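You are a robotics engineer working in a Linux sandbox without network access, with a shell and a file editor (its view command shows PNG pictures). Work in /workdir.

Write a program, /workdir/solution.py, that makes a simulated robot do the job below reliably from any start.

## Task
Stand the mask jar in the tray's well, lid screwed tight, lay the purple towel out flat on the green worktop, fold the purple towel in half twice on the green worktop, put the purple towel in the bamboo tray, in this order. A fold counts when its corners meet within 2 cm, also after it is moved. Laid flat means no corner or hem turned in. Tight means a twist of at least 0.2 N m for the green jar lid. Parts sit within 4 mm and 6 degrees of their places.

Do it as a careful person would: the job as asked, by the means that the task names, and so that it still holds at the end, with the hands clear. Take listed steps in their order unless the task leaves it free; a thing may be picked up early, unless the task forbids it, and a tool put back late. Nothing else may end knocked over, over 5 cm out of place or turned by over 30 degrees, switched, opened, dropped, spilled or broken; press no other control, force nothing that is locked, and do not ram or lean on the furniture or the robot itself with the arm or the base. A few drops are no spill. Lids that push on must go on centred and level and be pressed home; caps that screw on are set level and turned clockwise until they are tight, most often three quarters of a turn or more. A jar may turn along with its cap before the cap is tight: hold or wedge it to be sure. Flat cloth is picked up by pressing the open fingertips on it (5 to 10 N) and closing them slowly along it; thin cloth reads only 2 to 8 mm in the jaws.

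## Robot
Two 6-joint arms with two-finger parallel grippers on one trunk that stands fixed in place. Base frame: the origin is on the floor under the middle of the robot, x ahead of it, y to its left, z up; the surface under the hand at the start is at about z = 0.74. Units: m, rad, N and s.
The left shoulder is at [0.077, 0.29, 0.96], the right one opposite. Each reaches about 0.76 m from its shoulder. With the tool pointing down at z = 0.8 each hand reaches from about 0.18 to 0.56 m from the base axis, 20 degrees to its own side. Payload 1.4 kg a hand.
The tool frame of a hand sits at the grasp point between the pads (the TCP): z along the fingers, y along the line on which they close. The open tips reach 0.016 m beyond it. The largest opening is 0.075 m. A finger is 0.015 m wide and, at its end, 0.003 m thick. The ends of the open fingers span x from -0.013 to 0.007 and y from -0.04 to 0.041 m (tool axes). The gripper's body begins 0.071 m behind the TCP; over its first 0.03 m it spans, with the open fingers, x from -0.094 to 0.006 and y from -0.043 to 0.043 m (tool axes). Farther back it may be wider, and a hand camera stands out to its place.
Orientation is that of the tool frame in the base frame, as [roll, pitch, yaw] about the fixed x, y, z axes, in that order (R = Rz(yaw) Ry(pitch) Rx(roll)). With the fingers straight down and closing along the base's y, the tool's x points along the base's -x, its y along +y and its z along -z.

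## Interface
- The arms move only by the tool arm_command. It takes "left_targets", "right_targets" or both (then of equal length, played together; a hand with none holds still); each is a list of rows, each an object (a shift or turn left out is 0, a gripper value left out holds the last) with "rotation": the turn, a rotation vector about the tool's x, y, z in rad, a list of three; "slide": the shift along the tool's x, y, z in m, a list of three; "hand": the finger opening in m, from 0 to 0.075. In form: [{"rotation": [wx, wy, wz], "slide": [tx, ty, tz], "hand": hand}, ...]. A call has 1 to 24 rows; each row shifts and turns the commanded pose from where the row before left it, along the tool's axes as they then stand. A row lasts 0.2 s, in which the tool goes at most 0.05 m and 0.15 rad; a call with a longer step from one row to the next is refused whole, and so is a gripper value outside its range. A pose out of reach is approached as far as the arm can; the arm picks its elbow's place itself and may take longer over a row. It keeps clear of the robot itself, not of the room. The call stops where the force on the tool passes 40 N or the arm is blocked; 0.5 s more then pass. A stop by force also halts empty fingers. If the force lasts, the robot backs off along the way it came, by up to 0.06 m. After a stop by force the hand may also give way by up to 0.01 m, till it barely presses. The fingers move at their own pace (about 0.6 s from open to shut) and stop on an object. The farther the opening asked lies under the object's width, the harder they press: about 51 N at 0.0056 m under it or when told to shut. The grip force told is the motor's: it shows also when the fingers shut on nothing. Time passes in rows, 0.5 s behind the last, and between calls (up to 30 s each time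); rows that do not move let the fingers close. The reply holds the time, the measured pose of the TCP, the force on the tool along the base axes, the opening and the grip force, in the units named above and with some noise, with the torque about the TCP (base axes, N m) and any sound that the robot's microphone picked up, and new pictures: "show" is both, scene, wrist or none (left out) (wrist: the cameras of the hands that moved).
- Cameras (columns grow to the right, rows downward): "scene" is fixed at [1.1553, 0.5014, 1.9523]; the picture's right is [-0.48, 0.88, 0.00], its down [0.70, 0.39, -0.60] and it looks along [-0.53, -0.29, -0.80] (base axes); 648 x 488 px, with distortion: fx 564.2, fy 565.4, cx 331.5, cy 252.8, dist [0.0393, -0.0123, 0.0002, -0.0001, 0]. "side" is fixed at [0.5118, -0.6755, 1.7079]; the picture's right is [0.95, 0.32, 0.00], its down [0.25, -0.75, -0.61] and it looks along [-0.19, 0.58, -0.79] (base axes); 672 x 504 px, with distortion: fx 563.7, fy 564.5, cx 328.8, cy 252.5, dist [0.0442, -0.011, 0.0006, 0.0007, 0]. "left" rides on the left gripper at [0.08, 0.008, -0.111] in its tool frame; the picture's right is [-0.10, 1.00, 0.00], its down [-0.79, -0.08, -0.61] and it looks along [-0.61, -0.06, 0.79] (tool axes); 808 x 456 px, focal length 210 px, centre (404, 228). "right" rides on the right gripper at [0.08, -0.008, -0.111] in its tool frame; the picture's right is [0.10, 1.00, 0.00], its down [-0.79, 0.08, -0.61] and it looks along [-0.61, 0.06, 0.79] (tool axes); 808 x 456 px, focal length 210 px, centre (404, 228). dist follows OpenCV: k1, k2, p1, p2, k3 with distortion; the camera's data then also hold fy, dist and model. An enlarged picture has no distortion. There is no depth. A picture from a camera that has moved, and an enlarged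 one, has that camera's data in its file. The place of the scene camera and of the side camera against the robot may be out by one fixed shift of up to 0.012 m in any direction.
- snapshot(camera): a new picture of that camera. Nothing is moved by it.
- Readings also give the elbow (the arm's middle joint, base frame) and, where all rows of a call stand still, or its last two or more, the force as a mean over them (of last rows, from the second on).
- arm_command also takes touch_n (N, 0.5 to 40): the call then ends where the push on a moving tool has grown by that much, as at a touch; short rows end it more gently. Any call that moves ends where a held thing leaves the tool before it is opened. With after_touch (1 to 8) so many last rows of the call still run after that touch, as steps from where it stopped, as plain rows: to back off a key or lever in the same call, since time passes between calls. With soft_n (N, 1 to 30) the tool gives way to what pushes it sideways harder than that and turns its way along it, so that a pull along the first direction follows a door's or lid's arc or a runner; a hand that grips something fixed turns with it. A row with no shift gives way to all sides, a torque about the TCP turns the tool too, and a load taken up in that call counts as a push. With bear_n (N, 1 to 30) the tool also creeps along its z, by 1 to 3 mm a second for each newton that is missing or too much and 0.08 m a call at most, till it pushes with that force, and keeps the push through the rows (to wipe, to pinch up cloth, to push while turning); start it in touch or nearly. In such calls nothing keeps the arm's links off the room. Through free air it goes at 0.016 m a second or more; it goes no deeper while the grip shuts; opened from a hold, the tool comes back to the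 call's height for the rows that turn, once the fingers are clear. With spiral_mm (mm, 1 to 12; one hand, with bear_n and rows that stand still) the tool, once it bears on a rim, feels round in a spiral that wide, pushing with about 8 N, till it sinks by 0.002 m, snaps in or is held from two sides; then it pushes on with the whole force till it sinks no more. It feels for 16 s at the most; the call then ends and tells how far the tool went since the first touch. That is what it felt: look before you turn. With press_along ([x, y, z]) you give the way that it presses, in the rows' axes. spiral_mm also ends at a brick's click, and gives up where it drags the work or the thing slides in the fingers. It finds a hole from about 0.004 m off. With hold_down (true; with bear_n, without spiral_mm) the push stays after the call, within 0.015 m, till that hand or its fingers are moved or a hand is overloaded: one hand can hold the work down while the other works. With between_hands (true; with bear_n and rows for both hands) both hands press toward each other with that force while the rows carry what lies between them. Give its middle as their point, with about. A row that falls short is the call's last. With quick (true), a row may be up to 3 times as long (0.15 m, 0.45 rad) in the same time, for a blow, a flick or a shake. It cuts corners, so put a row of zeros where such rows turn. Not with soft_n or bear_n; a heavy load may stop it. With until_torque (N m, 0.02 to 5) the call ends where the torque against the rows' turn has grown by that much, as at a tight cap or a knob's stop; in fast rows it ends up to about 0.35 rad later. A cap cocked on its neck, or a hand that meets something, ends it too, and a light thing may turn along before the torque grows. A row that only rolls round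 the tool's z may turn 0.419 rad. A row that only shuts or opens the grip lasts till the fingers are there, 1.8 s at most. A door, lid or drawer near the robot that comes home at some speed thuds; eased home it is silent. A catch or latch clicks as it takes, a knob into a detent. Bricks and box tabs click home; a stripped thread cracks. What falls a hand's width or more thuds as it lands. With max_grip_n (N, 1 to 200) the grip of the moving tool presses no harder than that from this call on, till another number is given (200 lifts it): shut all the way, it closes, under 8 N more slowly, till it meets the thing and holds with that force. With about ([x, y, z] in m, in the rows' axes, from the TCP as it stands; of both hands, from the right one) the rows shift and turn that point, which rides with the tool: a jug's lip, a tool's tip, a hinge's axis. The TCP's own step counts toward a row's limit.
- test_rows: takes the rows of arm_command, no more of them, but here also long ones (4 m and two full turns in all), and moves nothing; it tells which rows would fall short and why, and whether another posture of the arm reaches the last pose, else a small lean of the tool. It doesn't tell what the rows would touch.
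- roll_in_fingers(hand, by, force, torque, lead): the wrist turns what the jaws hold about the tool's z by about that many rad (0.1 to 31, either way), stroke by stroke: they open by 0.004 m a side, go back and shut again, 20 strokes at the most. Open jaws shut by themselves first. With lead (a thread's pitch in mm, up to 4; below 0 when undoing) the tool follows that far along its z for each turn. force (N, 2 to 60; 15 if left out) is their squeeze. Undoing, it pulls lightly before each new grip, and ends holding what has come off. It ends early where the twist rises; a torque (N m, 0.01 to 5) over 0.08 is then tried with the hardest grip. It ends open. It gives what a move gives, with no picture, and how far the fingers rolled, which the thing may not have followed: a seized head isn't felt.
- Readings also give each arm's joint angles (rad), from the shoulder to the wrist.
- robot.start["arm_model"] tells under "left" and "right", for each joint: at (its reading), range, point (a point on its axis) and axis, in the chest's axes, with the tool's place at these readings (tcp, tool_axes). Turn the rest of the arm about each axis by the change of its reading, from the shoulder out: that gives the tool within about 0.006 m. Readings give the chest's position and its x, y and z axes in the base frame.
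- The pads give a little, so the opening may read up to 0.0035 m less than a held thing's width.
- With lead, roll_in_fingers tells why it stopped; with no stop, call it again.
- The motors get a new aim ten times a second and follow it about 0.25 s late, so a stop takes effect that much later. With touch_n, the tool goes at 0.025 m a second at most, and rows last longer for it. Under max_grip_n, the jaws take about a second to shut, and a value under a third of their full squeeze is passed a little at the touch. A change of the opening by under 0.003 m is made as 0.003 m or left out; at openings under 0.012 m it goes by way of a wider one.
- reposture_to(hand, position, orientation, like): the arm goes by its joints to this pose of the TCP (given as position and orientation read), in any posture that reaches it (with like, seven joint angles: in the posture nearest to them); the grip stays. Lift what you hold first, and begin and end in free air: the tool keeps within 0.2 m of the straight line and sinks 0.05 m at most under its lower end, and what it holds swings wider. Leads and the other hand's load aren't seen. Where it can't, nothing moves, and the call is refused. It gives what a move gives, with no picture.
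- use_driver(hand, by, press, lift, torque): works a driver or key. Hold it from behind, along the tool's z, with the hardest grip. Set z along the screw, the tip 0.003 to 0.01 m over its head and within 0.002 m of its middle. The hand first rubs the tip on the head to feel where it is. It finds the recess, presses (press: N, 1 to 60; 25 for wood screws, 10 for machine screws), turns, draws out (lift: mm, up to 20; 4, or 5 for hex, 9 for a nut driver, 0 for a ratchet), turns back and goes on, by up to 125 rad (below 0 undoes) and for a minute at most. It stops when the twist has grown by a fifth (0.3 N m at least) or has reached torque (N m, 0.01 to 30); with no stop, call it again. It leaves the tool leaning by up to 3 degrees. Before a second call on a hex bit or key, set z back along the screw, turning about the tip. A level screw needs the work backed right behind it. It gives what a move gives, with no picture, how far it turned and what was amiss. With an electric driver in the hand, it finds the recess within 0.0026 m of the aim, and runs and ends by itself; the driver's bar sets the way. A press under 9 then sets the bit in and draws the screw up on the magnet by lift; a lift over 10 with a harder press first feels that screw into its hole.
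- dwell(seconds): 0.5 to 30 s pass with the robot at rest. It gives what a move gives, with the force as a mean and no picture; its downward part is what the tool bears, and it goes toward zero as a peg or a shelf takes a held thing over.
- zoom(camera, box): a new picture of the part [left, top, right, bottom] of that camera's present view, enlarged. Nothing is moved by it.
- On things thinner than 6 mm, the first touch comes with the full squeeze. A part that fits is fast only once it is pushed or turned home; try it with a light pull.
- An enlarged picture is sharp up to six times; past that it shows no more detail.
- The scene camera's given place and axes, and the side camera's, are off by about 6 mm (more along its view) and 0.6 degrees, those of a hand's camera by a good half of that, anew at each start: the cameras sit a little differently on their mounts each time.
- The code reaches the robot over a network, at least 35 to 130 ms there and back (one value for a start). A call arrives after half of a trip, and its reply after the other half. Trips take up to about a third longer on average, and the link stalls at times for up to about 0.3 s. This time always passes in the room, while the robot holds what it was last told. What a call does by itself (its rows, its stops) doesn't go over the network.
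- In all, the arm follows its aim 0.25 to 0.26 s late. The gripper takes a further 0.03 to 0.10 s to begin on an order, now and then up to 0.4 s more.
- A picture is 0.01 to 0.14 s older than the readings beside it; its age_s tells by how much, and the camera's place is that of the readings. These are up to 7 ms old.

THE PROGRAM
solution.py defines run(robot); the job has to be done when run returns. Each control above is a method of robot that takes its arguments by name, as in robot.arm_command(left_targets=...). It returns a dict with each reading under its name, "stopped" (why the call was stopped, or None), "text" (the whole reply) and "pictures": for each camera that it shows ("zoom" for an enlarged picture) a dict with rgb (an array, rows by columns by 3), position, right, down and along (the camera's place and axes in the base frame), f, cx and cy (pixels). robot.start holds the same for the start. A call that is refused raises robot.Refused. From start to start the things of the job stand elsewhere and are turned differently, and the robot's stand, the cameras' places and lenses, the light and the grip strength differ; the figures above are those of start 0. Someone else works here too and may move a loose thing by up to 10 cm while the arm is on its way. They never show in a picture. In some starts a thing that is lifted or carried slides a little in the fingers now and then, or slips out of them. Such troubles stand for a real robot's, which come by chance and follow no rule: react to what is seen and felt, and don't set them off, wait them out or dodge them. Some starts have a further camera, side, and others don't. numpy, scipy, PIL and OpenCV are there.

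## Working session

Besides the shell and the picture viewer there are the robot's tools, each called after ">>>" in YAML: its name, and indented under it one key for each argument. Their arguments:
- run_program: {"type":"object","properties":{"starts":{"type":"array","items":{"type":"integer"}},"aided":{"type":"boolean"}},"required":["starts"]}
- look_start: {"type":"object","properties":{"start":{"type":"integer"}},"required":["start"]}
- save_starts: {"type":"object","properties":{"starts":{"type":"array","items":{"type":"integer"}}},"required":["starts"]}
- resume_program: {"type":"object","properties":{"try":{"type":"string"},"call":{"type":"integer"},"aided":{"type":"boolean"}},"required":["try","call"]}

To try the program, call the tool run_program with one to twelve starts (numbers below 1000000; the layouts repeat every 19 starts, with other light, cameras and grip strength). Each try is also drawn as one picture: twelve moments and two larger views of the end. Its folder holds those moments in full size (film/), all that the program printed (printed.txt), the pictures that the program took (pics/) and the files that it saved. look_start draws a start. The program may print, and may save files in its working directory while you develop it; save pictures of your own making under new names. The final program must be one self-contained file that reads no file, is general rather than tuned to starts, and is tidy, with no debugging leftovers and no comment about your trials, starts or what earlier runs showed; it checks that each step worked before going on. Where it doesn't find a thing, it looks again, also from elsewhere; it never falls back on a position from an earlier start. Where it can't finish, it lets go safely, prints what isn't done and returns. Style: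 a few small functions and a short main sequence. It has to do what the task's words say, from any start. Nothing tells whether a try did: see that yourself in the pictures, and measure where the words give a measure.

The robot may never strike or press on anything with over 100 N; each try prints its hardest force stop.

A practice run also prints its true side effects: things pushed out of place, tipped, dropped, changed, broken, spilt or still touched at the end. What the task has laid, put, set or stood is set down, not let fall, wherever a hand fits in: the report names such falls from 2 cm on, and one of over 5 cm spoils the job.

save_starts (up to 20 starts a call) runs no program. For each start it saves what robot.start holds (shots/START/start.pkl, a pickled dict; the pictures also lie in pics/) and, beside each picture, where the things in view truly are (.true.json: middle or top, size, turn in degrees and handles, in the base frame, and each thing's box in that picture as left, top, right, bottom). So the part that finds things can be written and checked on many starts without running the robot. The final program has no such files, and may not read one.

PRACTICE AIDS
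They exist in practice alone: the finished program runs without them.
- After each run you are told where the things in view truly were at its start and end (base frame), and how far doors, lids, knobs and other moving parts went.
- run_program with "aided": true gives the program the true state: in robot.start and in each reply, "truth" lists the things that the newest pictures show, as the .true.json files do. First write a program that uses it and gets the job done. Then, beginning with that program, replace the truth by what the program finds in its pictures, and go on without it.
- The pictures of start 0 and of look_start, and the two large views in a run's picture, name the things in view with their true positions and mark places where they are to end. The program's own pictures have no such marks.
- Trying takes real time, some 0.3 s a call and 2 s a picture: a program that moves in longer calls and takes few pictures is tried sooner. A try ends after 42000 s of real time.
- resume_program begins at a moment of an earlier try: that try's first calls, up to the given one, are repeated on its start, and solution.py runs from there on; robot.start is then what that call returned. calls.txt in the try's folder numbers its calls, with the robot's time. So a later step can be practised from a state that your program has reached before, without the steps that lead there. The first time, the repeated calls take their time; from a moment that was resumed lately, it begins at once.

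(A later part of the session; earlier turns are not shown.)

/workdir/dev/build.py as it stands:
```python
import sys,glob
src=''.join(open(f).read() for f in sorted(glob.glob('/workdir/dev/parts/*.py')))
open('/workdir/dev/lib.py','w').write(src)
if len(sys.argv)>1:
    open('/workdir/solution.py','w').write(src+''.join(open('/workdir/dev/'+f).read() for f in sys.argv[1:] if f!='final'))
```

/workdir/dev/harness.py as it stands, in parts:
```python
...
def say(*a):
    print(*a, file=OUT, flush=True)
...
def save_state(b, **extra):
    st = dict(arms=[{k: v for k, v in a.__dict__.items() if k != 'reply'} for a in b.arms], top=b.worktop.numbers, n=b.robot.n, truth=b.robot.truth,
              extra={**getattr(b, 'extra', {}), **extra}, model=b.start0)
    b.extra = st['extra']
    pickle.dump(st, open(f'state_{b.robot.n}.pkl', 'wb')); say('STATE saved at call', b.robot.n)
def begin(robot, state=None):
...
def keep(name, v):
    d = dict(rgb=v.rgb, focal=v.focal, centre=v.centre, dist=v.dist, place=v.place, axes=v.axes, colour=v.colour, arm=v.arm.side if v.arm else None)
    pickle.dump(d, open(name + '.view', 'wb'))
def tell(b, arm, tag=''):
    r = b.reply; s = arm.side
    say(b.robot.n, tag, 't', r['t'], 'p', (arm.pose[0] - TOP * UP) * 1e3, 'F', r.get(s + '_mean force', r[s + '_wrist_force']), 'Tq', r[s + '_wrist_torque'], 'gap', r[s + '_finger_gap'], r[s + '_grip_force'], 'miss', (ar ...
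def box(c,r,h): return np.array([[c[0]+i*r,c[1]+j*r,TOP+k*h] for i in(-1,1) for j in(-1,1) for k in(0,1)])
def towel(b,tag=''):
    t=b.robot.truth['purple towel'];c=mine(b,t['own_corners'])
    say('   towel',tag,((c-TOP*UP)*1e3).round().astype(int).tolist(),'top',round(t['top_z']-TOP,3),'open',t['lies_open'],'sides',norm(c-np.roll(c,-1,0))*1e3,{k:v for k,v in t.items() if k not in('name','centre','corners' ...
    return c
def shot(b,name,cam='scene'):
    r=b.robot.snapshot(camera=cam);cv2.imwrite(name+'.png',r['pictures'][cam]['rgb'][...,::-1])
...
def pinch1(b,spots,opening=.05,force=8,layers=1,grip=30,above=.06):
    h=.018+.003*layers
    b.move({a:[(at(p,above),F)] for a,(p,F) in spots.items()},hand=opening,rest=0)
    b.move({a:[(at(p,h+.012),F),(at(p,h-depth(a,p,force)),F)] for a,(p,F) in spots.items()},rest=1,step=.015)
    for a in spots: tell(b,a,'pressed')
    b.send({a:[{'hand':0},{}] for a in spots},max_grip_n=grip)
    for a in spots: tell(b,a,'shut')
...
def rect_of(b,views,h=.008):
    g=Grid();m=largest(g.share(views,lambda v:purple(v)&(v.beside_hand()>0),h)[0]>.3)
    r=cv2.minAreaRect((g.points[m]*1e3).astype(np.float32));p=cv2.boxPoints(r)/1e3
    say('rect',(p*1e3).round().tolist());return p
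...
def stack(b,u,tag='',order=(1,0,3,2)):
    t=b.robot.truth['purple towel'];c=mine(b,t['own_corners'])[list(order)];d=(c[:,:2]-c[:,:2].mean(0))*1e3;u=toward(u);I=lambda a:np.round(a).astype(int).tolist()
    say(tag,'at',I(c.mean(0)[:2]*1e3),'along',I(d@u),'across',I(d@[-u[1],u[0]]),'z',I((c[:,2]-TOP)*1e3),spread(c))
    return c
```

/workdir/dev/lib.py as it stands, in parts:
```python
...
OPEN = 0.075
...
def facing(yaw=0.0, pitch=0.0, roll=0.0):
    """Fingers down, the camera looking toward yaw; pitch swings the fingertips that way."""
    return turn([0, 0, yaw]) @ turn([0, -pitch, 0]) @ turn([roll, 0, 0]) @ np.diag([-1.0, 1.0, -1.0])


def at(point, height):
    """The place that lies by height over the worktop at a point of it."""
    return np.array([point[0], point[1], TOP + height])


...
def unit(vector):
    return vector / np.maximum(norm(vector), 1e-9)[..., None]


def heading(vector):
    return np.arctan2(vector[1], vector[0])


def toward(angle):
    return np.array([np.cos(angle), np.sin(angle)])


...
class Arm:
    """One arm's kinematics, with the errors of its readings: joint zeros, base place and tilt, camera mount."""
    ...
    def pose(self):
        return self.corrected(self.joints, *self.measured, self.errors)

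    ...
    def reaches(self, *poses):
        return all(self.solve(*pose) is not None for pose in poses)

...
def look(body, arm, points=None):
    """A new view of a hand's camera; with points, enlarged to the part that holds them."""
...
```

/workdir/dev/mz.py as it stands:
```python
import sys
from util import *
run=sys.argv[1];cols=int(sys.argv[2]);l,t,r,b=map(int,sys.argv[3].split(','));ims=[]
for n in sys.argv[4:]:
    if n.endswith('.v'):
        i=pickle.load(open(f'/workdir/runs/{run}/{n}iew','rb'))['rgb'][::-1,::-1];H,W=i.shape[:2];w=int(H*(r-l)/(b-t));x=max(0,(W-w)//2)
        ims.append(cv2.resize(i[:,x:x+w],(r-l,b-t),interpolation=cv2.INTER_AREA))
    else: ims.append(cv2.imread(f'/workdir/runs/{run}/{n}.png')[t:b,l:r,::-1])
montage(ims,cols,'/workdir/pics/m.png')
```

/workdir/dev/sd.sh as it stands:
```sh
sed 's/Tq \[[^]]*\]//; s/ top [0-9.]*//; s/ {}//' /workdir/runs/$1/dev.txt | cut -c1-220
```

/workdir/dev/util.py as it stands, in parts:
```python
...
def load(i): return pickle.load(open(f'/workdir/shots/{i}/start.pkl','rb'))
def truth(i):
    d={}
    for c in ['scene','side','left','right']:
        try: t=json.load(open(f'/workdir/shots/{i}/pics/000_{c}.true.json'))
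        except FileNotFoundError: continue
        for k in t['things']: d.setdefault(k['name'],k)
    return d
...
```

View /workdir/pics/m.png

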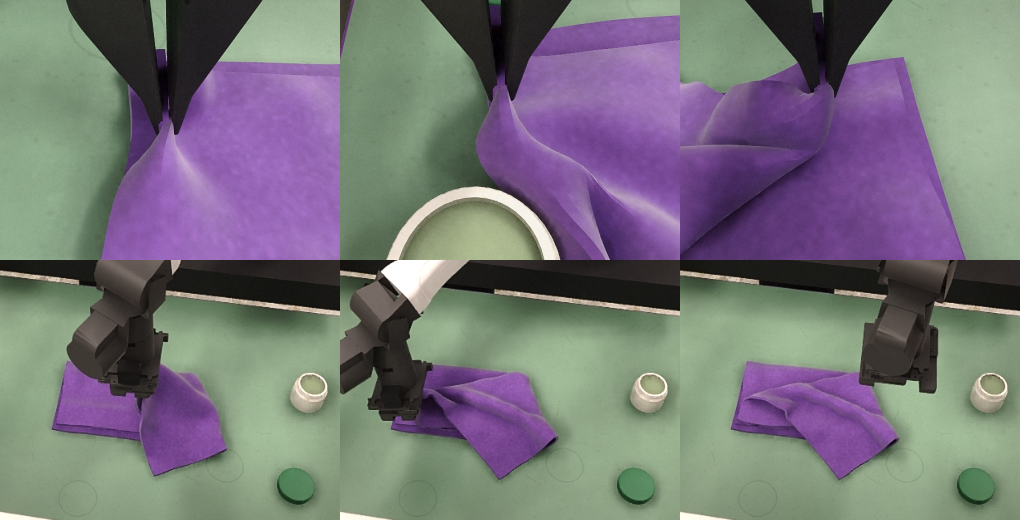

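```bash
cd /workdir/dev && sh sd.sh 027_start13; python3 mz.py 027_start13 3 230,190,570,450 p.v s2 s3 q.v s4 s6
```

```text
   towel  [[454, -188, 3], [445, -187, 10], [424, 242, 9], [439, 239, 9]] open 0.52 sides [ 11.4 429.6  15.3 427.3]
75 pressed t 125.2 p [386.6 192.8  23.4] F [-0.4, 1.4, 9.2]  gap 0.0747 0.1 miss [ 2.9 -0.1 19.3]
76 shut t 128.8 p [387.9 192.7  24.4] F [-0.76, 0.98, 10.03]  gap 0.0146 27.8 miss [ 4.2 -0.2 20.3]
   towel  [[454, -167, 3], [447, -160, 9], [426, 219, 10], [436, 219, 6]] open 0.47 sides [ 11.6 379.6  10.8 386.5]
   towel  [[448, 10, 3], [441, 18, 9], [425, 383, 31], [431, 381, 21]] open 0.43 sides [ 12.2 366.   11.8 371.8]
   towel  [[448, 11, 3], [441, 19, 9], [448, 170, 145], [454, 169, 135]] open 0.24 sides [ 12.2 203.3  11.7 206. ]
   towel  [[448, 11, 3], [441, 19, 10], [450, 88, 42], [456, 92, 33]] open 0.24 sides [12.7 76.6 11.5 86.7]
83  t 138.2 p [406.   63.6  64.2] F [-3.1, 3.0, 0.7]  gap 0.0115 27.5 miss [ 1.9 -0.4  4.2]
   towel  [[448, 11, 3], [441, 19, 8], [452, 58, 34], [458, 54, 31]] open 0.25 sides [11.7 48.1  7.8 52.3]
   towel  [[448, 11, 3], [441, 19, 8], [452, 58, 34], [458, 54, 31]] open 0.25 sides [11.7 48.1  7.8 52.3]
   towel FOLD2 [[448, 11, 3], [441, 19, 8], [452, 58, 34], [458, 54, 31]] open 0.25 sides [11.7 48.1  7.8 52.3]
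spread 47
STATE saved at call 90
```

View /workdir/pics/m.png

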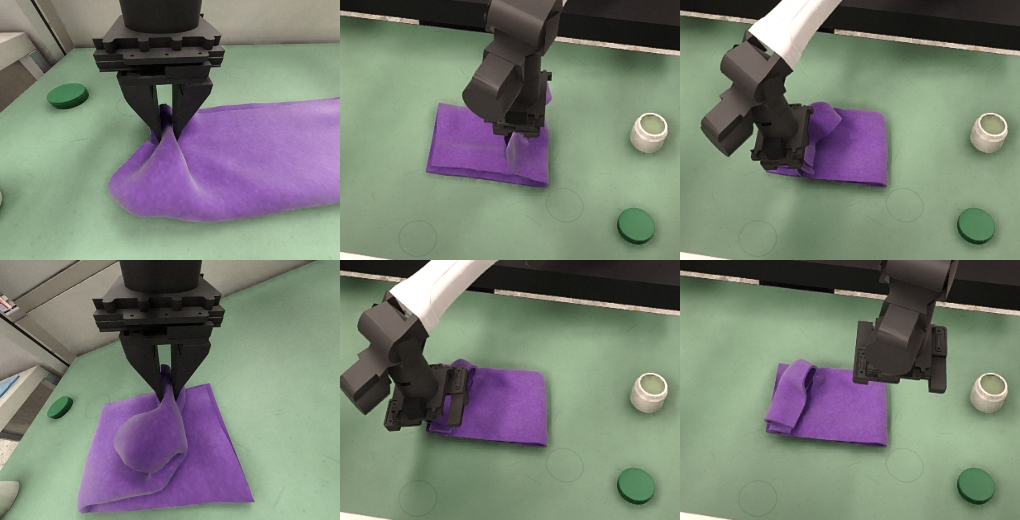

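```bash
cd /workdir/dev && cat > exp33.py <<'E'
def run(robot):
    b=begin(robot,'/workdir/runs/018_start13/state_71.pkl');L,R=b.arms
    shot(b,'s0');c=towel(b)
    b.go(R,(at([.3,-.33],.2),facing(0)))
    D=.05;P=np.array([c[2,0]-.03,min(c[2,1],c[3,1])-D+.039]);F=facing(0,0,-.1)
    pinch1(b,{L:(P,F)},opening=.075,layers=2,force=11);keep('p',look(b,L,box(L.pose[0],.05,.04)));shot(b,'s1');towel(b)
    def go(*path,**k): return b.go(L,*[(at([x,y],h),facing(0,0,r)) for x,y,h,r in path],**k)
    x=P[0]
    go((*P,.04,-.1),(x,.37,.06,0),step=.025);shot(b,'s2');c=towel(b);keep('q',look(b,L,box(L.pose[0],.05,.04)))
    e=c[:2,1].mean();x=c[:2,0].mean()-.03;m=e+.215
    go((x,m+.1,.14,0),(x,m,.2,0),(x,m-.08,.17,.1),step=.025);shot(b,'s3');towel(b)
    go((x,e+.08,.1,.4),(x,e+.02,.055,.6),step=.02);shot(b,'s4');towel(b);tell(b,L);keep('r',look(b,L,box(L.pose[0],.05,.04)))
    go((x,e+.01,.055,.6),step=.005,hand=(.01,.025));shot(b,'s5');towel(b)
    go((x,e-.04,.06,.5),step=.01);towel(b)
    go((x,e-.03,.12,0),(.4,.2,.2,0));shot(b,'s6');stack(b,-np.pi/2,'end',(0,1,2,3))
    save_state(b)
E
python3 build.py harness.py exp33.py
```

```text
(no output)
```

>>> resume_program:
  try: "018_start13"
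  call: 71
  aided: true

```text
start 13: the program ran to its end; ended at 153 s after 24 calls; force stops 0; side effects: none; picture: runs/033_start13/film.png
truly, at the start (base frame, m): mask jar middle [0.328, 0.376, 0.764], turned -78.0 degrees; green jar lid middle [0.495, 0.354, 0.747], turned 57.0 degrees; purple towel middle [0.368, 0.01, 0.766], its own corners [[0.296, -0.061, 0.743], [0.461, -0.083, 0.743], [0.45, 0.109, 0.743], [0.284, -0.035, 0.769]], 26% lying open; green worktop top [0.435, -0.012, 0.74], turned -90.0 degrees; tray top [0.301, -0.348, 0.745], turned -90.0 degrees; compact lid middle [0.305, 0.57, 0.814], turned to -0.0 degrees (shut 0.0, open 115.0); blush compact middle [0.305, 0.57, 0.805], turned -90.0 degrees; tester wipe middle [0.404, 0.517, 0.804], its own corners [[0.373, 0.55, 0.803], [0.375, 0.49, 0.803], [0.435, 0.484, 0.803], [0.433, 0.544, 0.803]], 100% lying open; stray mascara middle [0.395, 0.63, 0.86], turned 0.0 degrees; tester brush middle [0.338, 0.687, 0.808], turned 86.0 degrees; bamboo tray middle [0.337, -0.348, 0.753], turned -90.0 degrees; tester brush middle [0.338, 0.727, 0.808], turned 86.0 degrees; glass cloth middle [0.538, 0.588, 0.803], its own corners [[0.459, 0.66, 0.804], [0.467, 0.512, 0.803], [0.614, 0.517, 0.803], [0.606, 0.665, 0.803]], 100% lying open
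truly, at the end (base frame, m): mask jar middle [0.328, 0.376, 0.764], turned -78.0 degrees; green jar lid middle [0.495, 0.354, 0.747], turned 57.0 degrees; purple towel middle [0.427, 0.079, 0.753], its own corners [[0.476, -0.023, 0.743], [0.471, -0.016, 0.748], [0.495, -0.042, 0.743], [0.509, -0.018, 0.743]], 31% lying open; green worktop top [0.435, -0.012, 0.74], turned -90.0 degrees; tray top [0.301, -0.348, 0.745], turned -90.0 degrees; bamboo tray middle [0.337, -0.348, 0.753], turned -90.0 degrees; tester wipe middle [0.404, 0.517, 0.804], its own corners [[0.373, 0.55, 0.803], [0.375, 0.49, 0.803], [0.435, 0.484, 0.803], [0.433, 0.544, 0.803]], 100% lying open; pink scent flask middle [0.275, -0.633, 0.774], turned -85.0 degrees; atomiser pump middle [0.425, -0.653, 0.782], turned -90.0 degrees; compact lid middle [0.305, 0.57, 0.814], turned to -0.0 degrees (shut 0.0, open 115.0); blush compact middle [0.305, 0.57, 0.805], turned -90.0 degrees; purple scent flask middle [0.291, -0.703, 0.774], turned -87.0 degrees; atomiser pump middle [0.425, -0.703, 0.782], turned -90.0 degrees; pump holder middle [0.425, -0.703, 0.769], turned -90.0 degrees; glass cloth middle [0.538, 0.588, 0.803], its own corners [[0.459, 0.66, 0.804], [0.467, 0.512, 0.803], [0.614, 0.517, 0.803], [0.606, 0.665, 0.803]], 100% lying open; stray mascara middle [0.395, 0.63, 0.86], turned 0.0 degrees
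truly, parts that move: compact lid turns from 0 (shut) to 115 (open) degrees: -0 at the start, -0 to -0 on the way, -0 at the end
```

```bash
cd /workdir/dev && sh sd.sh 033_start13; python3 mz.py 033_start13 3 230,190,570,450 p.v q.v r.v s3 s4 s6
```

```text
   towel  [[454, -188, 3], [445, -187, 10], [424, 242, 9], [439, 239, 9]] open 0.52 sides [ 11.4 429.6  15.3 427.3]
75 pressed t 125.2 p [395.9 228.7  21.1] F [-1.4, 1.6, 8.9]  gap 0.0747 0.1 miss [ 2.2  0.8 16.9]
76 shut t 129.0 p [396.9 218.6  22.3] F [-1.16, 0.45, 8.48]  gap 0.0109 26.0 miss [ 3.2 -9.3 18. ]
   towel  [[454, -176, 3], [447, -169, 9], [425, 223, 15], [436, 230, 8]] open 0.49 sides [ 11.6 392.7  14.8 406.5]
   towel  [[487, -13, 3], [480, -7, 9], [419, 367, 47], [430, 373, 40]] open 0.47 sides [ 11.  380.8  14.4 391.9]
   towel  [[475, -18, 3], [469, -11, 10], [484, 130, 164], [495, 138, 157]] open 0.28 sides [ 11.6 209.3  15.3 220.1]
   towel  [[471, -24, 3], [467, -17, 10], [483, 19, 63], [494, 30, 60]] open 0.28 sides [11.1 66.  15.8 81.5]
87  t 138.7 p [454.3  10.8  60.4] F [-0.6, 0.2, 0.5]  gap 0.0077 36.3 miss [1.3 0.9 5.4]
   towel  [[471, -24, 3], [467, -17, 10], [484, 14, 59], [496, 24, 59]] open 0.28 sides [11.1 60.4 15.6 77.6]
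   towel  [[471, -24, 3], [467, -17, 8], [490, -43, 3], [504, -19, 3]] open 0.31 sides [ 9.9 35.7 27.8 33.4]
end at [483, -26] along [-2, -9, 17, -7] across [-12, -17, 7, 21] z [3, 8, 3, 3] spread 38
STATE saved at call 95
```

View /workdir/pics/m.png

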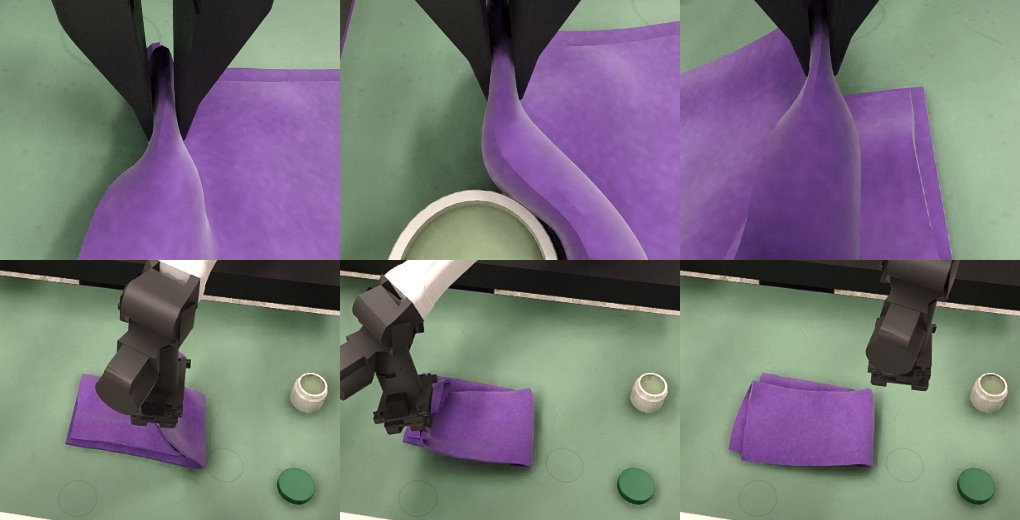

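```bash
cd /workdir/dev
cat > r3.py <<'E'
from util import *
from lib import *
for i in range(19):
    t=truth(i);print(i,t['green worktop']['top'][:2],t['green worktop']['yaw'],t['tray']['top'][:2],t['tray']['yaw'],end=' | ')
    if i%2: print()
print()
s=load(13);R=Arm('right',s)
for x in (.36,.39,.42,.45):
  for yaw in (-.3,0,.3):
    out=[]
    for roll in (0,-.3,-.45,-.6,-.8):
        ys=[y for y in np.arange(-.3,.3,.01) if R.reaches((at([x,y],.055),facing(yaw,0,roll)))]
        out.append(round(max(ys),2) if ys else None)
    print(x,yaw,out)
print('pitch')
for x in (.39,.42):
  for p in (.2,.4):
    out=[]
    for roll in (0,-.3,-.45,-.6,-.8):
        ys=[y for y in np.arange(-.3,.3,.01) if R.reaches((at([x,y],.055),facing(0,p,roll)))]
        out.append(round(max(ys),2) if ys else None)
    print(x,p,out)
E
python3 r3.py | sed 's/np.float64//g'
```

```text
0 [0.435, -0.012] -90.0 [0.301, -0.348] -90.0 | 1 [0.585, 0.038] -90.0 [0.451, -0.298] -90.0 | 
2 [0.435, -0.012] -90.0 [0.301, -0.348] -90.0 | 3 [0.535, 0.038] -90.0 [0.401, -0.298] -90.0 | 
4 [0.535, -0.012] -90.0 [0.401, -0.348] -90.0 | 5 [0.435, -0.012] -90.0 [0.301, -0.348] -90.0 | 
6 [0.435, -0.012] -90.0 [0.301, -0.348] -90.0 | 7 [0.535, -0.012] -90.0 [0.401, -0.348] -90.0 | 
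8 [0.485, 0.038] -90.0 [0.351, -0.298] -90.0 | 9 [0.485, -0.062] -90.0 [0.351, -0.397] -90.0 | 
10 [0.535, -0.012] -90.0 [0.401, -0.348] -90.0 | 11 [0.435, -0.062] -90.0 [0.301, -0.397] -90.0 | 
12 [0.435, 0.038] -90.0 [0.301, -0.298] -90.0 | 13 [0.435, -0.012] -90.0 [0.301, -0.348] -90.0 | 
14 [0.535, -0.012] -90.0 [0.401, -0.348] -90.0 | Traceback (most recent call last):
  File "/workdir/dev/r3.py", line 4, in <module>
    t=truth(i);print(i,t['green worktop']['top'][:2],t['green worktop']['yaw'],t['tray']['top'][:2],t['tray']['yaw'],end=' | ')
                       ~^^^^^^^^^^^^^^^^^
KeyError: 'green worktop'
```

```bash
cd /workdir/dev && sed -i 's/^for i in range(19):/for i in range(15,19):/; s/t=truth(i);print(i.*/t=truth(i);print(i,{k:t[k].get("top",t[k].get("centre")) for k in t if k in("green worktop","tray","bamboo tray")})/; /if i%2/d' r3.py && python3 r3.py | sed 's/np.float64//g'
```

```text
15 {'tray': [0.401, -0.298, 0.745], 'bamboo tray': [0.437, -0.298, 0.753]}
16 {'green worktop': [0.435, 0.088, 0.74], 'tray': [0.301, -0.248, 0.745], 'bamboo tray': [0.337, -0.248, 0.753]}
17 {'green worktop': [0.435, 0.038, 0.74], 'tray': [0.301, -0.298, 0.745], 'bamboo tray': [0.337, -0.298, 0.753]}
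18 {'green worktop': [0.435, 0.038, 0.74], 'tray': [0.301, -0.298, 0.745], 'bamboo tray': [0.337, -0.298, 0.753]}

0.36 -0.3 [(0.11), (0.01), (-0.05), (-0.11), (-0.2)]
0.36 0 [(0.09), (0.02), (-0.03), (-0.07), (-0.14)]
0.36 0.3 [(0.08), (0.03), (0.0), (-0.03), (-0.08)]
0.39 -0.3 [(0.08), (-0.02), (-0.08), (-0.14), (-0.23)]
0.39 0 [(0.06), (-0.01), (-0.05), (-0.1), (-0.16)]
0.39 0.3 [(0.05), (0.01), (-0.02), (-0.05), (-0.09)]
0.42 -0.3 [(0.04), (-0.05), (-0.12), (-0.18), (-0.26)]
0.42 0 [(0.03), (-0.04), (-0.08), (-0.12), (-0.18)]
0.42 0.3 [(0.02), (-0.02), (-0.04), (-0.07), (-0.11)]
0.45 -0.3 [(0.01), (-0.1), (-0.16), (-0.23), None]
0.45 0 [(-0.01), (-0.08), (-0.12), (-0.16), (-0.21)]
0.45 0.3 [(-0.02), (-0.06), (-0.08), (-0.1), (-0.13)]
pitch
0.39 0.2 [(0.11), (0.03), (0.0), (-0.05), (-0.12)]
0.39 0.4 [(0.14), (0.07), (0.03), (-0.01), (-0.09)]
0.42 0.2 [(0.08), (0.01), (-0.03), (-0.07), (-0.13)]
0.42 0.4 [(0.12), (0.05), (0.01), (-0.03), (-0.1)]
```

```bash
cd /workdir/dev && cat >> harness.py <<'E'
def rpy(arm):
    F=arm.pose[1];z=F[:,2];return np.round([np.arcsin(z[0]),np.arcsin(z[1]),heading(-F[:,0])],2).tolist()
def flip2(b,D=.05,w=.03,s=.03,tilt=0.,pitch=.15,rim=-.253,pics=True):
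    L,R=b.arms;c=towel(b)
    b.go(L,(at([.3,.33],.22),facing(0)))
    u=unit(c[2:,:2].mean(0)-c[:2,:2].mean(0));n=np.array([u[1],-u[0]]);A=heading(n)
    P=c[:2,:2].mean(0)-w*n+(D-.039)*u
    pinch1(b,{R:(P,facing(A,pitch,.1))},opening=.075,layers=2,force=11);towel(b)
    if pics: keep('p',look(b,R,box(R.pose[0],.05,.04)))
    def go(*path,**k): return b.go(R,*[(at(p,h),facing(A,pitch,r)) for p,h,r in path],**k)
    go((P,.04,.1),([P[0],rim+.0],.13,0),([P[0],rim-.05],.19,0),step=.025);c=towel(b)
    if pics: shot(b,'s2')
    E=c[2:,:2].mean(0);u=toward(np.pi/2);n=toward(0);A=0
    T=E-w*n
    go((T-.22*u,.2,0),(T-.14*u,.165,0),step=.025);c=towel(b);E=c[2:,:2].mean(0);T=E-w*n
    if pics: shot(b,'s3');keep('q',look(b,R))
    go((T-.08*u,.1,-tilt/2),(T-(s+.01)*u,.055,-tilt),step=.02);towel(b);tell(b,R);say(rpy(R))
    if pics: shot(b,'s4');keep('r',look(b,R,box(R.pose[0],.06,.04)))
    go((T-s*u,.055,-tilt),step=.005,hand=(.01,.025));towel(b)
    go((T+(.05-s)*u,.06,-tilt),step=.01)
    go((T+(.04-s)*u,.12,0),(T-.1*u-.03*n,.2,0));shot(b,'s6');return stack(b,np.pi/2,'FOLD2',(3,2,1,0))
E
cat > exp34.py <<'E'
def run(robot):
    b=begin(robot,'/workdir/runs/018_start13/state_71.pkl');L,R=b.arms
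    shot(b,'s0');flip2(b)
    save_state(b)
E
python3 build.py harness.py exp34.py
```

```text
(no output)
```

>>> resume_program:
  try: "018_start13"
  call: 71
  aided: true

```text
start 13: the program ran to its end; ended at 143 s after 20 calls; force stops 0; side effects: none; picture: runs/034_start13/film.png
truly, at the start (base frame, m): mask jar middle [0.328, 0.376, 0.764], turned -78.0 degrees; green jar lid middle [0.495, 0.354, 0.747], turned 57.0 degrees; purple towel middle [0.368, 0.01, 0.766], its own corners [[0.296, -0.061, 0.743], [0.461, -0.083, 0.743], [0.45, 0.109, 0.743], [0.284, -0.035, 0.769]], 26% lying open; green worktop top [0.435, -0.012, 0.74], turned -90.0 degrees; tray top [0.301, -0.348, 0.745], turned -90.0 degrees; compact lid middle [0.305, 0.57, 0.814], turned to -0.0 degrees (shut 0.0, open 115.0); blush compact middle [0.305, 0.57, 0.805], turned -90.0 degrees; tester wipe middle [0.404, 0.517, 0.804], its own corners [[0.373, 0.55, 0.803], [0.375, 0.49, 0.803], [0.435, 0.484, 0.803], [0.433, 0.544, 0.803]], 100% lying open; stray mascara middle [0.395, 0.63, 0.86], turned 0.0 degrees; tester brush middle [0.338, 0.687, 0.808], turned 86.0 degrees; bamboo tray middle [0.337, -0.348, 0.753], turned -90.0 degrees; tester brush middle [0.338, 0.727, 0.808], turned 86.0 degrees; glass cloth middle [0.538, 0.588, 0.803], its own corners [[0.459, 0.66, 0.804], [0.467, 0.512, 0.803], [0.614, 0.517, 0.803], [0.606, 0.665, 0.803]], 100% lying open
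truly, at the end (base frame, m): mask jar middle [0.328, 0.376, 0.764], turned -78.0 degrees; green jar lid middle [0.495, 0.354, 0.747], turned 57.0 degrees; purple towel middle [0.423, -0.062, 0.752], its own corners [[0.48, 0.044, 0.756], [0.466, 0.06, 0.76], [0.456, 0.045, 0.75], [0.467, 0.049, 0.746]], 28% lying open; green worktop top [0.435, -0.012, 0.74], turned -90.0 degrees; tray top [0.301, -0.348, 0.745], turned -90.0 degrees; tester wipe middle [0.404, 0.517, 0.804], its own corners [[0.373, 0.55, 0.803], [0.375, 0.49, 0.803], [0.435, 0.484, 0.803], [0.433, 0.544, 0.803]], 100% lying open; compact lid middle [0.305, 0.57, 0.814], turned to -0.0 degrees (shut 0.0, open 115.0); blush compact middle [0.305, 0.57, 0.805], turned -90.0 degrees; stray mascara middle [0.395, 0.63, 0.86], turned 0.0 degrees; bamboo tray middle [0.337, -0.348, 0.753], turned -90.0 degrees; glass cloth middle [0.538, 0.588, 0.803], its own corners [[0.459, 0.66, 0.804], [0.467, 0.512, 0.803], [0.614, 0.517, 0.803], [0.606, 0.665, 0.803]], 100% lying open; tester brush middle [0.338, 0.687, 0.808], turned 86.0 degrees; polish shaker plug middle [0.792, -0.04, 1.04], turned 90.0 degrees; polish shaker cord middle [0.834, -0.032, 0.952]; tester brush middle [0.338, 0.727, 0.808], turned 86.0 degrees
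truly, parts that move: compact lid turns from 0 (shut) to 115 (open) degrees: -0 at the start, -0 to -0 on the way, -0 at the end
```

```bash
cd /workdir/dev && sh sd.sh 034_start13; python3 mz.py 034_start13 3 90,150,430,410 p.v s2 q.v s4 r.v s6
```

```text
   towel  [[454, -188, 3], [445, -187, 10], [424, 242, 9], [439, 239, 9]] open 0.52 sides [ 11.4 429.6  15.3 427.3]
75 pressed t 125.0 p [ 421.1 -177.6   20.4] F [-2.0, -1.0, 10.3]  gap 0.0744 0.3 miss [ 1.8  0.2 20.2]
76 shut t 128.6 p [ 425.1 -167.3   22.1] F [-2.24, -0.46, 9.46]  gap 0.0115 26.3 miss [ 5.8 10.4 22.2]
   towel  [[456, -170, 6], [446, -168, 16], [429, 226, 11], [441, 229, 8]] open 0.49 sides [ 14.3 394.4  12.7 399.3]
   towel  [[449, -301, 168], [440, -301, 178], [468, 10, 11], [480, 12, 8]] open 0.38 sides [ 13.5 354.   12.5 352.8]
   towel  [[474, -133, 149], [464, -132, 159], [468, 10, 11], [480, 12, 8]] open 0.26 sides [ 14.2 205.1  12.5 202.3]
   towel  [[474, -36, 39], [465, -35, 49], [463, 14, 11], [475, 16, 9]] open 0.27 sides [13.5 62.1 12.3 60. ]
84  t 137.0 p [444.  -31.1  57.1] F [-1.5, -1.4, -0.4]  gap 0.0084 30.4 miss [ 0.5 -2.2  2.1]
[0.15, 0.0, 0.01]
   towel  [[474, -38, 43], [454, -19, 75], [463, 14, 11], [475, 16, 9]] open 0.28 sides [42.2 72.4 12.3 63.8]
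FOLD2 at [463, 48] along [0, -4, 11, -6] across [0, 11, 1, -13] z [6, 10, 20, 16] spread 24
STATE saved at call 91
```

View /workdir/pics/m.png

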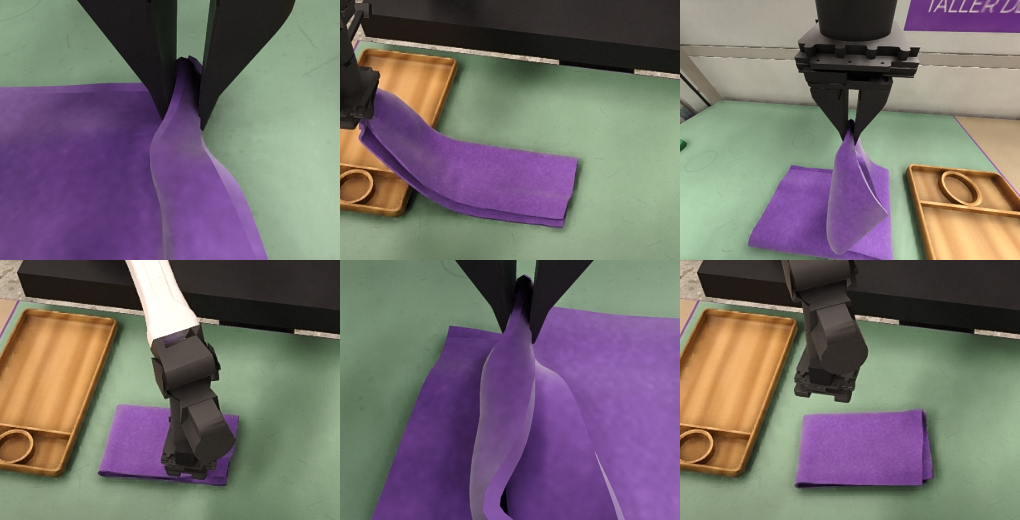

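```bash
cd /workdir/dev && cat >> harness.py <<'E'
def grab(b,arm,e,way,D=.055,tilt=.15,force=7):
    P=e+(D-.039)*way
    pinch1(b,{arm:(P,facing(heading(way)-np.pi/2,0,tilt))},opening=.075,layers=2.5,force=force)
    return P
E
cat > exp35.py <<'E'
def run(robot):
    b=begin(robot,'/workdir/runs/034_start13/state_91.pkl');L,R=b.arms;O=(3,2,1,0)
    b.go(R,(at([.37,-.1],.17),facing()),hand=OPEN,rest=2);v=look(b,R);keep('v',v);p=rect_of(b,[v],.012)
    p=p[np.argsort(p[:,1])];e=p[:2].mean(0);u=unit(p[2:].mean(0)-e);A=heading(u);stack(b,A,'start',O)
    P=grab(b,R,e,u);keep('p',look(b,R))
    def go(name,*path,**k):
        b.go(R,*[(at([x,y],h),facing(np.radians(a),0,r)) for x,y,h,a,r in path],step=.02,**k);shot(b,name);stack(b,np.radians(path[-1][3]+90),name,O)
    go('s1',(*P,.06,0,.1),(P[0],P[1]+.04,.15,0,0),(P[0],P[1]+.06,.25,0,0),rest=2)
    go('s2',(.25,-.33,.25,60,0),(.205,-.348,.245,90,0),rest=3)
    go('s3',(.205,-.348,.215,90,0),(.27,-.348,.18,90,0))
    go('s4',(.34,-.348,.11,90,0),(.385,-.348,.05,90,.1),(.39,-.348,.04,90,.15))
    b.go(R,(at([.395,-.348],.045),facing(np.pi/2,0,.3)),step=.005,hand=(.015,.04),rest=2);tell(b,R)
    b.go(R,(at([.405,-.348],.12),facing(np.pi/2,0,.2)),(at([.36,-.15],.2),facing()));shot(b,'s6');stack(b,np.pi,'end',O)
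E
python3 build.py harness.py exp35.py
```

```text
(no output)
```

>>> resume_program:
  try: "034_start13"
  call: 91
  aided: true

```text
start 13: the program ran to its end; ended at 174 s after 18 calls; force stops 0; side effects: none; picture: runs/035_start13/film.png
truly, at the start (base frame, m): mask jar middle [0.328, 0.376, 0.764], turned -78.0 degrees; green jar lid middle [0.495, 0.354, 0.747], turned 57.0 degrees; purple towel middle [0.368, 0.01, 0.766], its own corners [[0.296, -0.061, 0.743], [0.461, -0.083, 0.743], [0.45, 0.109, 0.743], [0.284, -0.035, 0.769]], 26% lying open; green worktop top [0.435, -0.012, 0.74], turned -90.0 degrees; tray top [0.301, -0.348, 0.745], turned -90.0 degrees; compact lid middle [0.305, 0.57, 0.814], turned to -0.0 degrees (shut 0.0, open 115.0); blush compact middle [0.305, 0.57, 0.805], turned -90.0 degrees; tester wipe middle [0.404, 0.517, 0.804], its own corners [[0.373, 0.55, 0.803], [0.375, 0.49, 0.803], [0.435, 0.484, 0.803], [0.433, 0.544, 0.803]], 100% lying open; stray mascara middle [0.395, 0.63, 0.86], turned 0.0 degrees; tester brush middle [0.338, 0.687, 0.808], turned 86.0 degrees; bamboo tray middle [0.337, -0.348, 0.753], turned -90.0 degrees; tester brush middle [0.338, 0.727, 0.808], turned 86.0 degrees; glass cloth middle [0.538, 0.588, 0.803], its own corners [[0.459, 0.66, 0.804], [0.467, 0.512, 0.803], [0.614, 0.517, 0.803], [0.606, 0.665, 0.803]], 100% lying open
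truly, at the end (base frame, m): mask jar middle [0.328, 0.376, 0.764], turned -78.0 degrees; green jar lid middle [0.495, 0.354, 0.747], turned 57.0 degrees; purple towel middle [0.33, -0.336, 0.76], its own corners [[0.256, -0.242, 0.773], [0.228, -0.26, 0.76], [0.234, -0.269, 0.754], [0.247, -0.279, 0.748]], 28% lying open; green worktop top [0.435, -0.012, 0.74], turned -90.0 degrees; tray top [0.301, -0.347, 0.745], turned -90.0 degrees; tester wipe middle [0.404, 0.517, 0.804], its own corners [[0.373, 0.55, 0.803], [0.375, 0.49, 0.803], [0.435, 0.484, 0.803], [0.433, 0.544, 0.803]], 100% lying open; bamboo tray middle [0.337, -0.347, 0.753], turned -90.0 degrees; compact lid middle [0.305, 0.57, 0.814], turned to -0.0 degrees (shut 0.0, open 115.0); blush compact middle [0.305, 0.57, 0.805], turned -90.0 degrees; stray mascara middle [0.395, 0.63, 0.86], turned 0.0 degrees; glass cloth middle [0.538, 0.588, 0.803], its own corners [[0.459, 0.66, 0.804], [0.467, 0.512, 0.803], [0.614, 0.517, 0.803], [0.606, 0.665, 0.803]], 100% lying open; tester brush middle [0.338, 0.687, 0.808], turned 86.0 degrees; tester brush middle [0.338, 0.727, 0.808], turned 86.0 degrees
truly, parts that move: compact lid turns from 0 (shut) to 115 (open) degrees: -0 at the start, -0 to -0 on the way, -0 at the end
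```

```bash
cd /workdir/dev && sh sd.sh 035_start13; python3 mz.py 035_start13 3 20,130,360,390 v.v s1 s2 s3 s4 s6
```

```text
rect [[321.0, 40.0], [359.0, -187.0], [484.0, -166.0], [446.0, 61.0]]
start at [463, 48] along [0, -3, 11, -8] across [0, 12, -1, -12] z [6, 10, 20, 16] spread 24
95 pressed t 147.2 p [ 422.1 -160.4   23.4] F [-0.2, -0.9, 5.9]  gap 0.075 0.1 miss [ 3.4  0.2 13.5]
96 shut t 150.8 p [ 420.  -151.8   26. ] F [-1.15, 0.02, 5.74]  gap 0.0149 25.3 miss [ 1.3  8.8 16.2]
s1 at [509, -101] along [-19, -5, 13, 10] across [17, 8, -6, -20] z [25, 51, 61, 93] spread 47
s2 at [212, -266] along [-15, -9, 11, 13] across [25, 11, -8, -29] z [19, 45, 56, 92] spread 61
s3 at [232, -265] along [-7, 4, 12, -9] across [19, 8, -4, -22] z [8, 8, 8, 30] spread 41
s4 at [237, -264] along [-5, 7, 13, -15] across [16, 6, -3, -20] z [8, 14, 20, 34] spread 37
107  t 169.6 p [ 397.4 -349.2   46.4] F [-2.02, -0.23, 0.26]  gap 0.0397 0.0 miss [ 2.4 -1.2  1.5]
end at [236, -263] along [-6, 7, 13, -15] across [17, 6, -3, -20] z [8, 14, 20, 33] spread 38
```

View /workdir/pics/m.png

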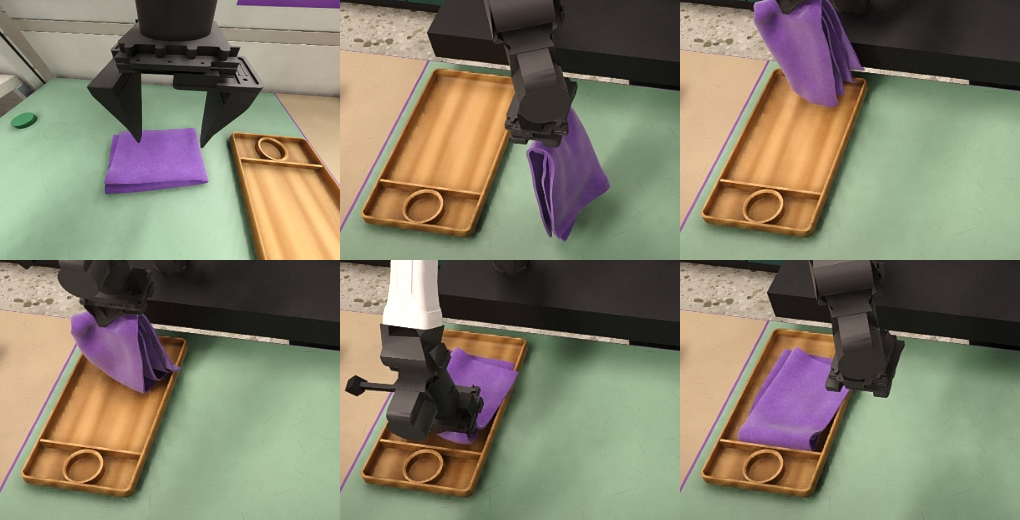

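```bash
cd /workdir/dev && cat > exp36.py <<'E'
def run(robot):
    b=begin(robot,'/workdir/runs/034_start13/state_91.pkl');L,R=b.arms;O=(3,2,1,0)
    b.go(R,(at([.37,-.1],.17),facing()),hand=OPEN)
    e=np.array([.435,-.172]);A=np.radians(99);u=toward(A);stack(b,A,'start',O)
    P=grab(b,R,e,u)
    def go(name,*path,**k):
        b.go(R,*[(at([x,y],h),facing(np.radians(a),0,r)) for x,y,h,a,r in path],step=.02,**k);shot(b,name);stack(b,np.radians(path[-1][3]+90),name,O)
    go('s1',(*P,.06,9,.15),(.36,-.15,.09,-10,.2),(.26,-.17,.09,-20,.2),(.245,-.24,.1,0,.2))
    go('s2',(.245,-.45,.1,0,.2))
    C=np.array([.245,-.32])
    arc=lambda *A:[(*(C+.13*toward(np.radians(a-90))),.1,a,.2) for a in A]
    go('s3',*arc(15,30,45))
    go('s4',*arc(60,75,90))
    go('s5',(.39,-.335,.07,90,.2),(.395,-.348,.04,90,.15))
    b.go(R,(at([.4,-.348],.045),facing(np.pi/2,0,.3)),step=.005,hand=(.015,.04),rest=2);tell(b,R)
    b.go(R,(at([.41,-.348],.12),facing(np.pi/2,0,.2)),(at([.36,-.15],.2),facing()));shot(b,'s6');stack(b,np.pi,'end',O)
E
python3 build.py harness.py exp36.py; ls ../runs | tail -1
```

```text
035_start13
```

>>> resume_program:
  try: "034_start13"
  call: 91
  aided: true

```text
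start 13: the program ran to its end; ended at 173 s after 17 calls; force stops 0; side effects: none; picture: runs/036_start13/film.png
truly, at the start (base frame, m): mask jar middle [0.328, 0.376, 0.764], turned -78.0 degrees; green jar lid middle [0.495, 0.354, 0.747], turned 57.0 degrees; purple towel middle [0.368, 0.01, 0.766], its own corners [[0.296, -0.061, 0.743], [0.461, -0.083, 0.743], [0.45, 0.109, 0.743], [0.284, -0.035, 0.769]], 26% lying open; green worktop top [0.435, -0.012, 0.74], turned -90.0 degrees; tray top [0.301, -0.348, 0.745], turned -90.0 degrees; compact lid middle [0.305, 0.57, 0.814], turned to -0.0 degrees (shut 0.0, open 115.0); blush compact middle [0.305, 0.57, 0.805], turned -90.0 degrees; tester wipe middle [0.404, 0.517, 0.804], its own corners [[0.373, 0.55, 0.803], [0.375, 0.49, 0.803], [0.435, 0.484, 0.803], [0.433, 0.544, 0.803]], 100% lying open; stray mascara middle [0.395, 0.63, 0.86], turned 0.0 degrees; tester brush middle [0.338, 0.687, 0.808], turned 86.0 degrees; bamboo tray middle [0.337, -0.348, 0.753], turned -90.0 degrees; tester brush middle [0.338, 0.727, 0.808], turned 86.0 degrees; glass cloth middle [0.538, 0.588, 0.803], its own corners [[0.459, 0.66, 0.804], [0.467, 0.512, 0.803], [0.614, 0.517, 0.803], [0.606, 0.665, 0.803]], 100% lying open
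truly, at the end (base frame, m): mask jar middle [0.328, 0.376, 0.764], turned -78.0 degrees; green jar lid middle [0.495, 0.354, 0.747], turned 57.0 degrees; purple towel middle [0.356, -0.338, 0.765], its own corners [[0.348, -0.259, 0.775], [0.318, -0.253, 0.783], [0.31, -0.263, 0.767], [0.315, -0.26, 0.762]], 22% lying open; green worktop top [0.435, -0.012, 0.74], turned -90.0 degrees; tray top [0.301, -0.348, 0.745], turned -90.0 degrees; tester wipe middle [0.404, 0.517, 0.804], its own corners [[0.373, 0.55, 0.803], [0.375, 0.49, 0.803], [0.435, 0.484, 0.803], [0.433, 0.544, 0.803]], 100% lying open; bamboo tray middle [0.337, -0.348, 0.753], turned -90.0 degrees; compact lid middle [0.305, 0.57, 0.814], turned to -0.0 degrees (shut 0.0, open 115.0); blush compact middle [0.305, 0.57, 0.805], turned -90.0 degrees; stray mascara middle [0.395, 0.63, 0.86], turned 0.0 degrees; glass cloth middle [0.538, 0.588, 0.803], its own corners [[0.459, 0.66, 0.804], [0.467, 0.512, 0.803], [0.614, 0.517, 0.803], [0.606, 0.665, 0.803]], 100% lying open; tester brush middle [0.338, 0.687, 0.808], turned 86.0 degrees; tester brush middle [0.338, 0.727, 0.808], turned 86.0 degrees
truly, parts that move: compact lid turns from 0 (shut) to 115 (open) degrees: -0 at the start, -0 to -0 on the way, -0 at the end
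```

```bash
cd /workdir/dev && r=$(ls ../runs | tail -1); sh sd.sh $r; python3 mz.py $r 3 0,130,340,390 s1 s2 s3 s4 s5 s6
```

```text
start at [463, 48] along [0, -3, 11, -7] across [0, 12, 0, -12] z [6, 10, 20, 16] spread 24
94 pressed t 146.7 p [ 435.7 -155.7   23.9] F [-0.9, -1.1, 4.5]  gap 0.075 0.1 miss [ 3.3  0.5 15.3]
95 shut t 150.0 p [ 433.7 -146.4   26.3] F [-0.23, 0.46, 6.11]  gap 0.0158 25.2 miss [ 1.2  9.8 17.8]
s1 at [356, -133] along [2, 5, 8, -16] across [0, 11, -4, -7] z [7, 11, 20, 21] spread 27
s2 at [343, -319] along [8, 4, 5, -17] across [3, 11, -3, -11] z [12, 16, 25, 22] spread 30
s3 at [333, -271] along [8, 4, 5, -18] across [2, 11, -4, -9] z [12, 17, 25, 23] spread 30
s4 at [321, -259] along [8, 13, 4, -24] across [1, 3, -6, 1] z [21, 25, 42, 33] spread 37
s5 at [321, -259] along [8, 13, 4, -24] across [1, 3, -6, 1] z [21, 26, 42, 33] spread 37
106  t 169.0 p [ 402.5 -347.7   46.7] F [-1.41, 0.05, 0.71]  gap 0.0403 0.0 miss [2.5 0.3 1.8]
end at [318, -260] along [8, 13, 5, -25] across [1, 4, -6, 0] z [22, 27, 43, 35] spread 38
```

View /workdir/pics/m.png

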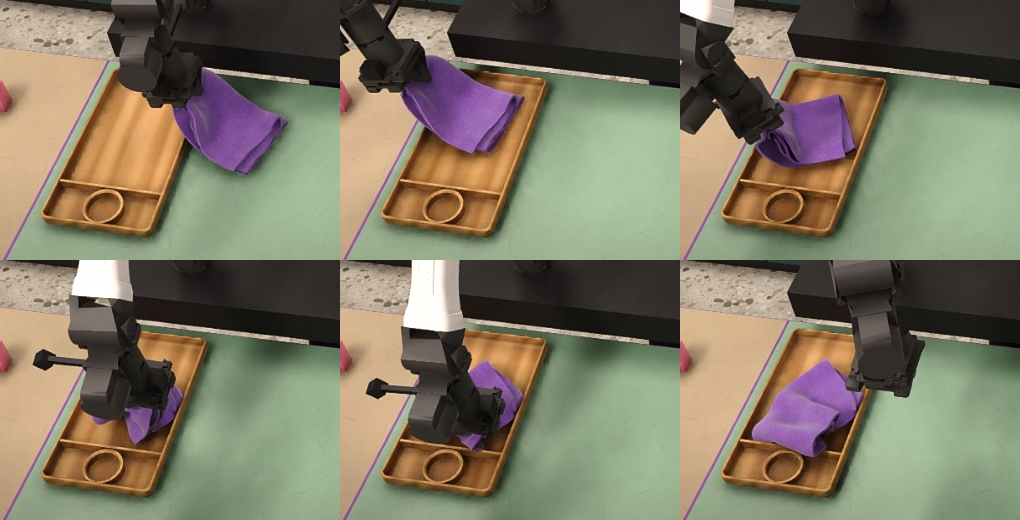

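```bash
cd /workdir/dev && cat > exp37.py <<'E'
def run(robot):
    b=begin(robot,'/workdir/runs/034_start13/state_91.pkl');L,R=b.arms;O=(3,2,1,0)
    b.go(R,(at([.37,-.1],.17),facing()),hand=OPEN)
    A=np.radians(99);u=toward(A);n=toward(A-np.pi/2);c=stack(b,A,'start',O)
    D=.06;P=c[0,:2]-.045*n-(D-.039)*u
    pinch1(b,{R:(P,facing(A-np.pi/2,.25,-.15))},opening=.075,layers=2.5,force=12);say(rpy(R));keep('p',look(b,R,box(R.pose[0],.05,.04)));stack(b,A,'grip',O)
    def go(name,*path,**k):
        b.go(R,*[(at([x,y],h),facing(np.radians(a),0,r)) for x,y,h,a,r in path],step=.02,**k);shot(b,name);stack(b,np.radians(path[-1][3]+90),name,O)
    go('s1',(*P,.06,9,0),(P[0]-.02,P[1]-.05,.15,0,0),(.37,-.15,.25,0,0),rest=2)
    go('s2',(.25,-.3,.25,60,0),(.41,-.32,.245,90,0),rest=3)
    go('s3',(.41,-.32,.215,90,0),(.34,-.32,.18,90,0))
    go('s4',(.27,-.32,.11,90,0),(.225,-.32,.05,90,0))
    b.go(R,(at([.22,-.32],.05),facing(np.pi/2)),step=.005,hand=(.02,.045),rest=2);tell(b,R)
    b.go(R,(at([.19,-.32],.06),facing(np.pi/2)),(at([.2,-.32],.12),facing(np.pi/2)),(at([.36,-.15],.2),facing()),step=.015);shot(b,'s6');stack(b,np.pi,'end',O)
E
python3 build.py harness.py exp37.py
```

```text
(no output)
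```

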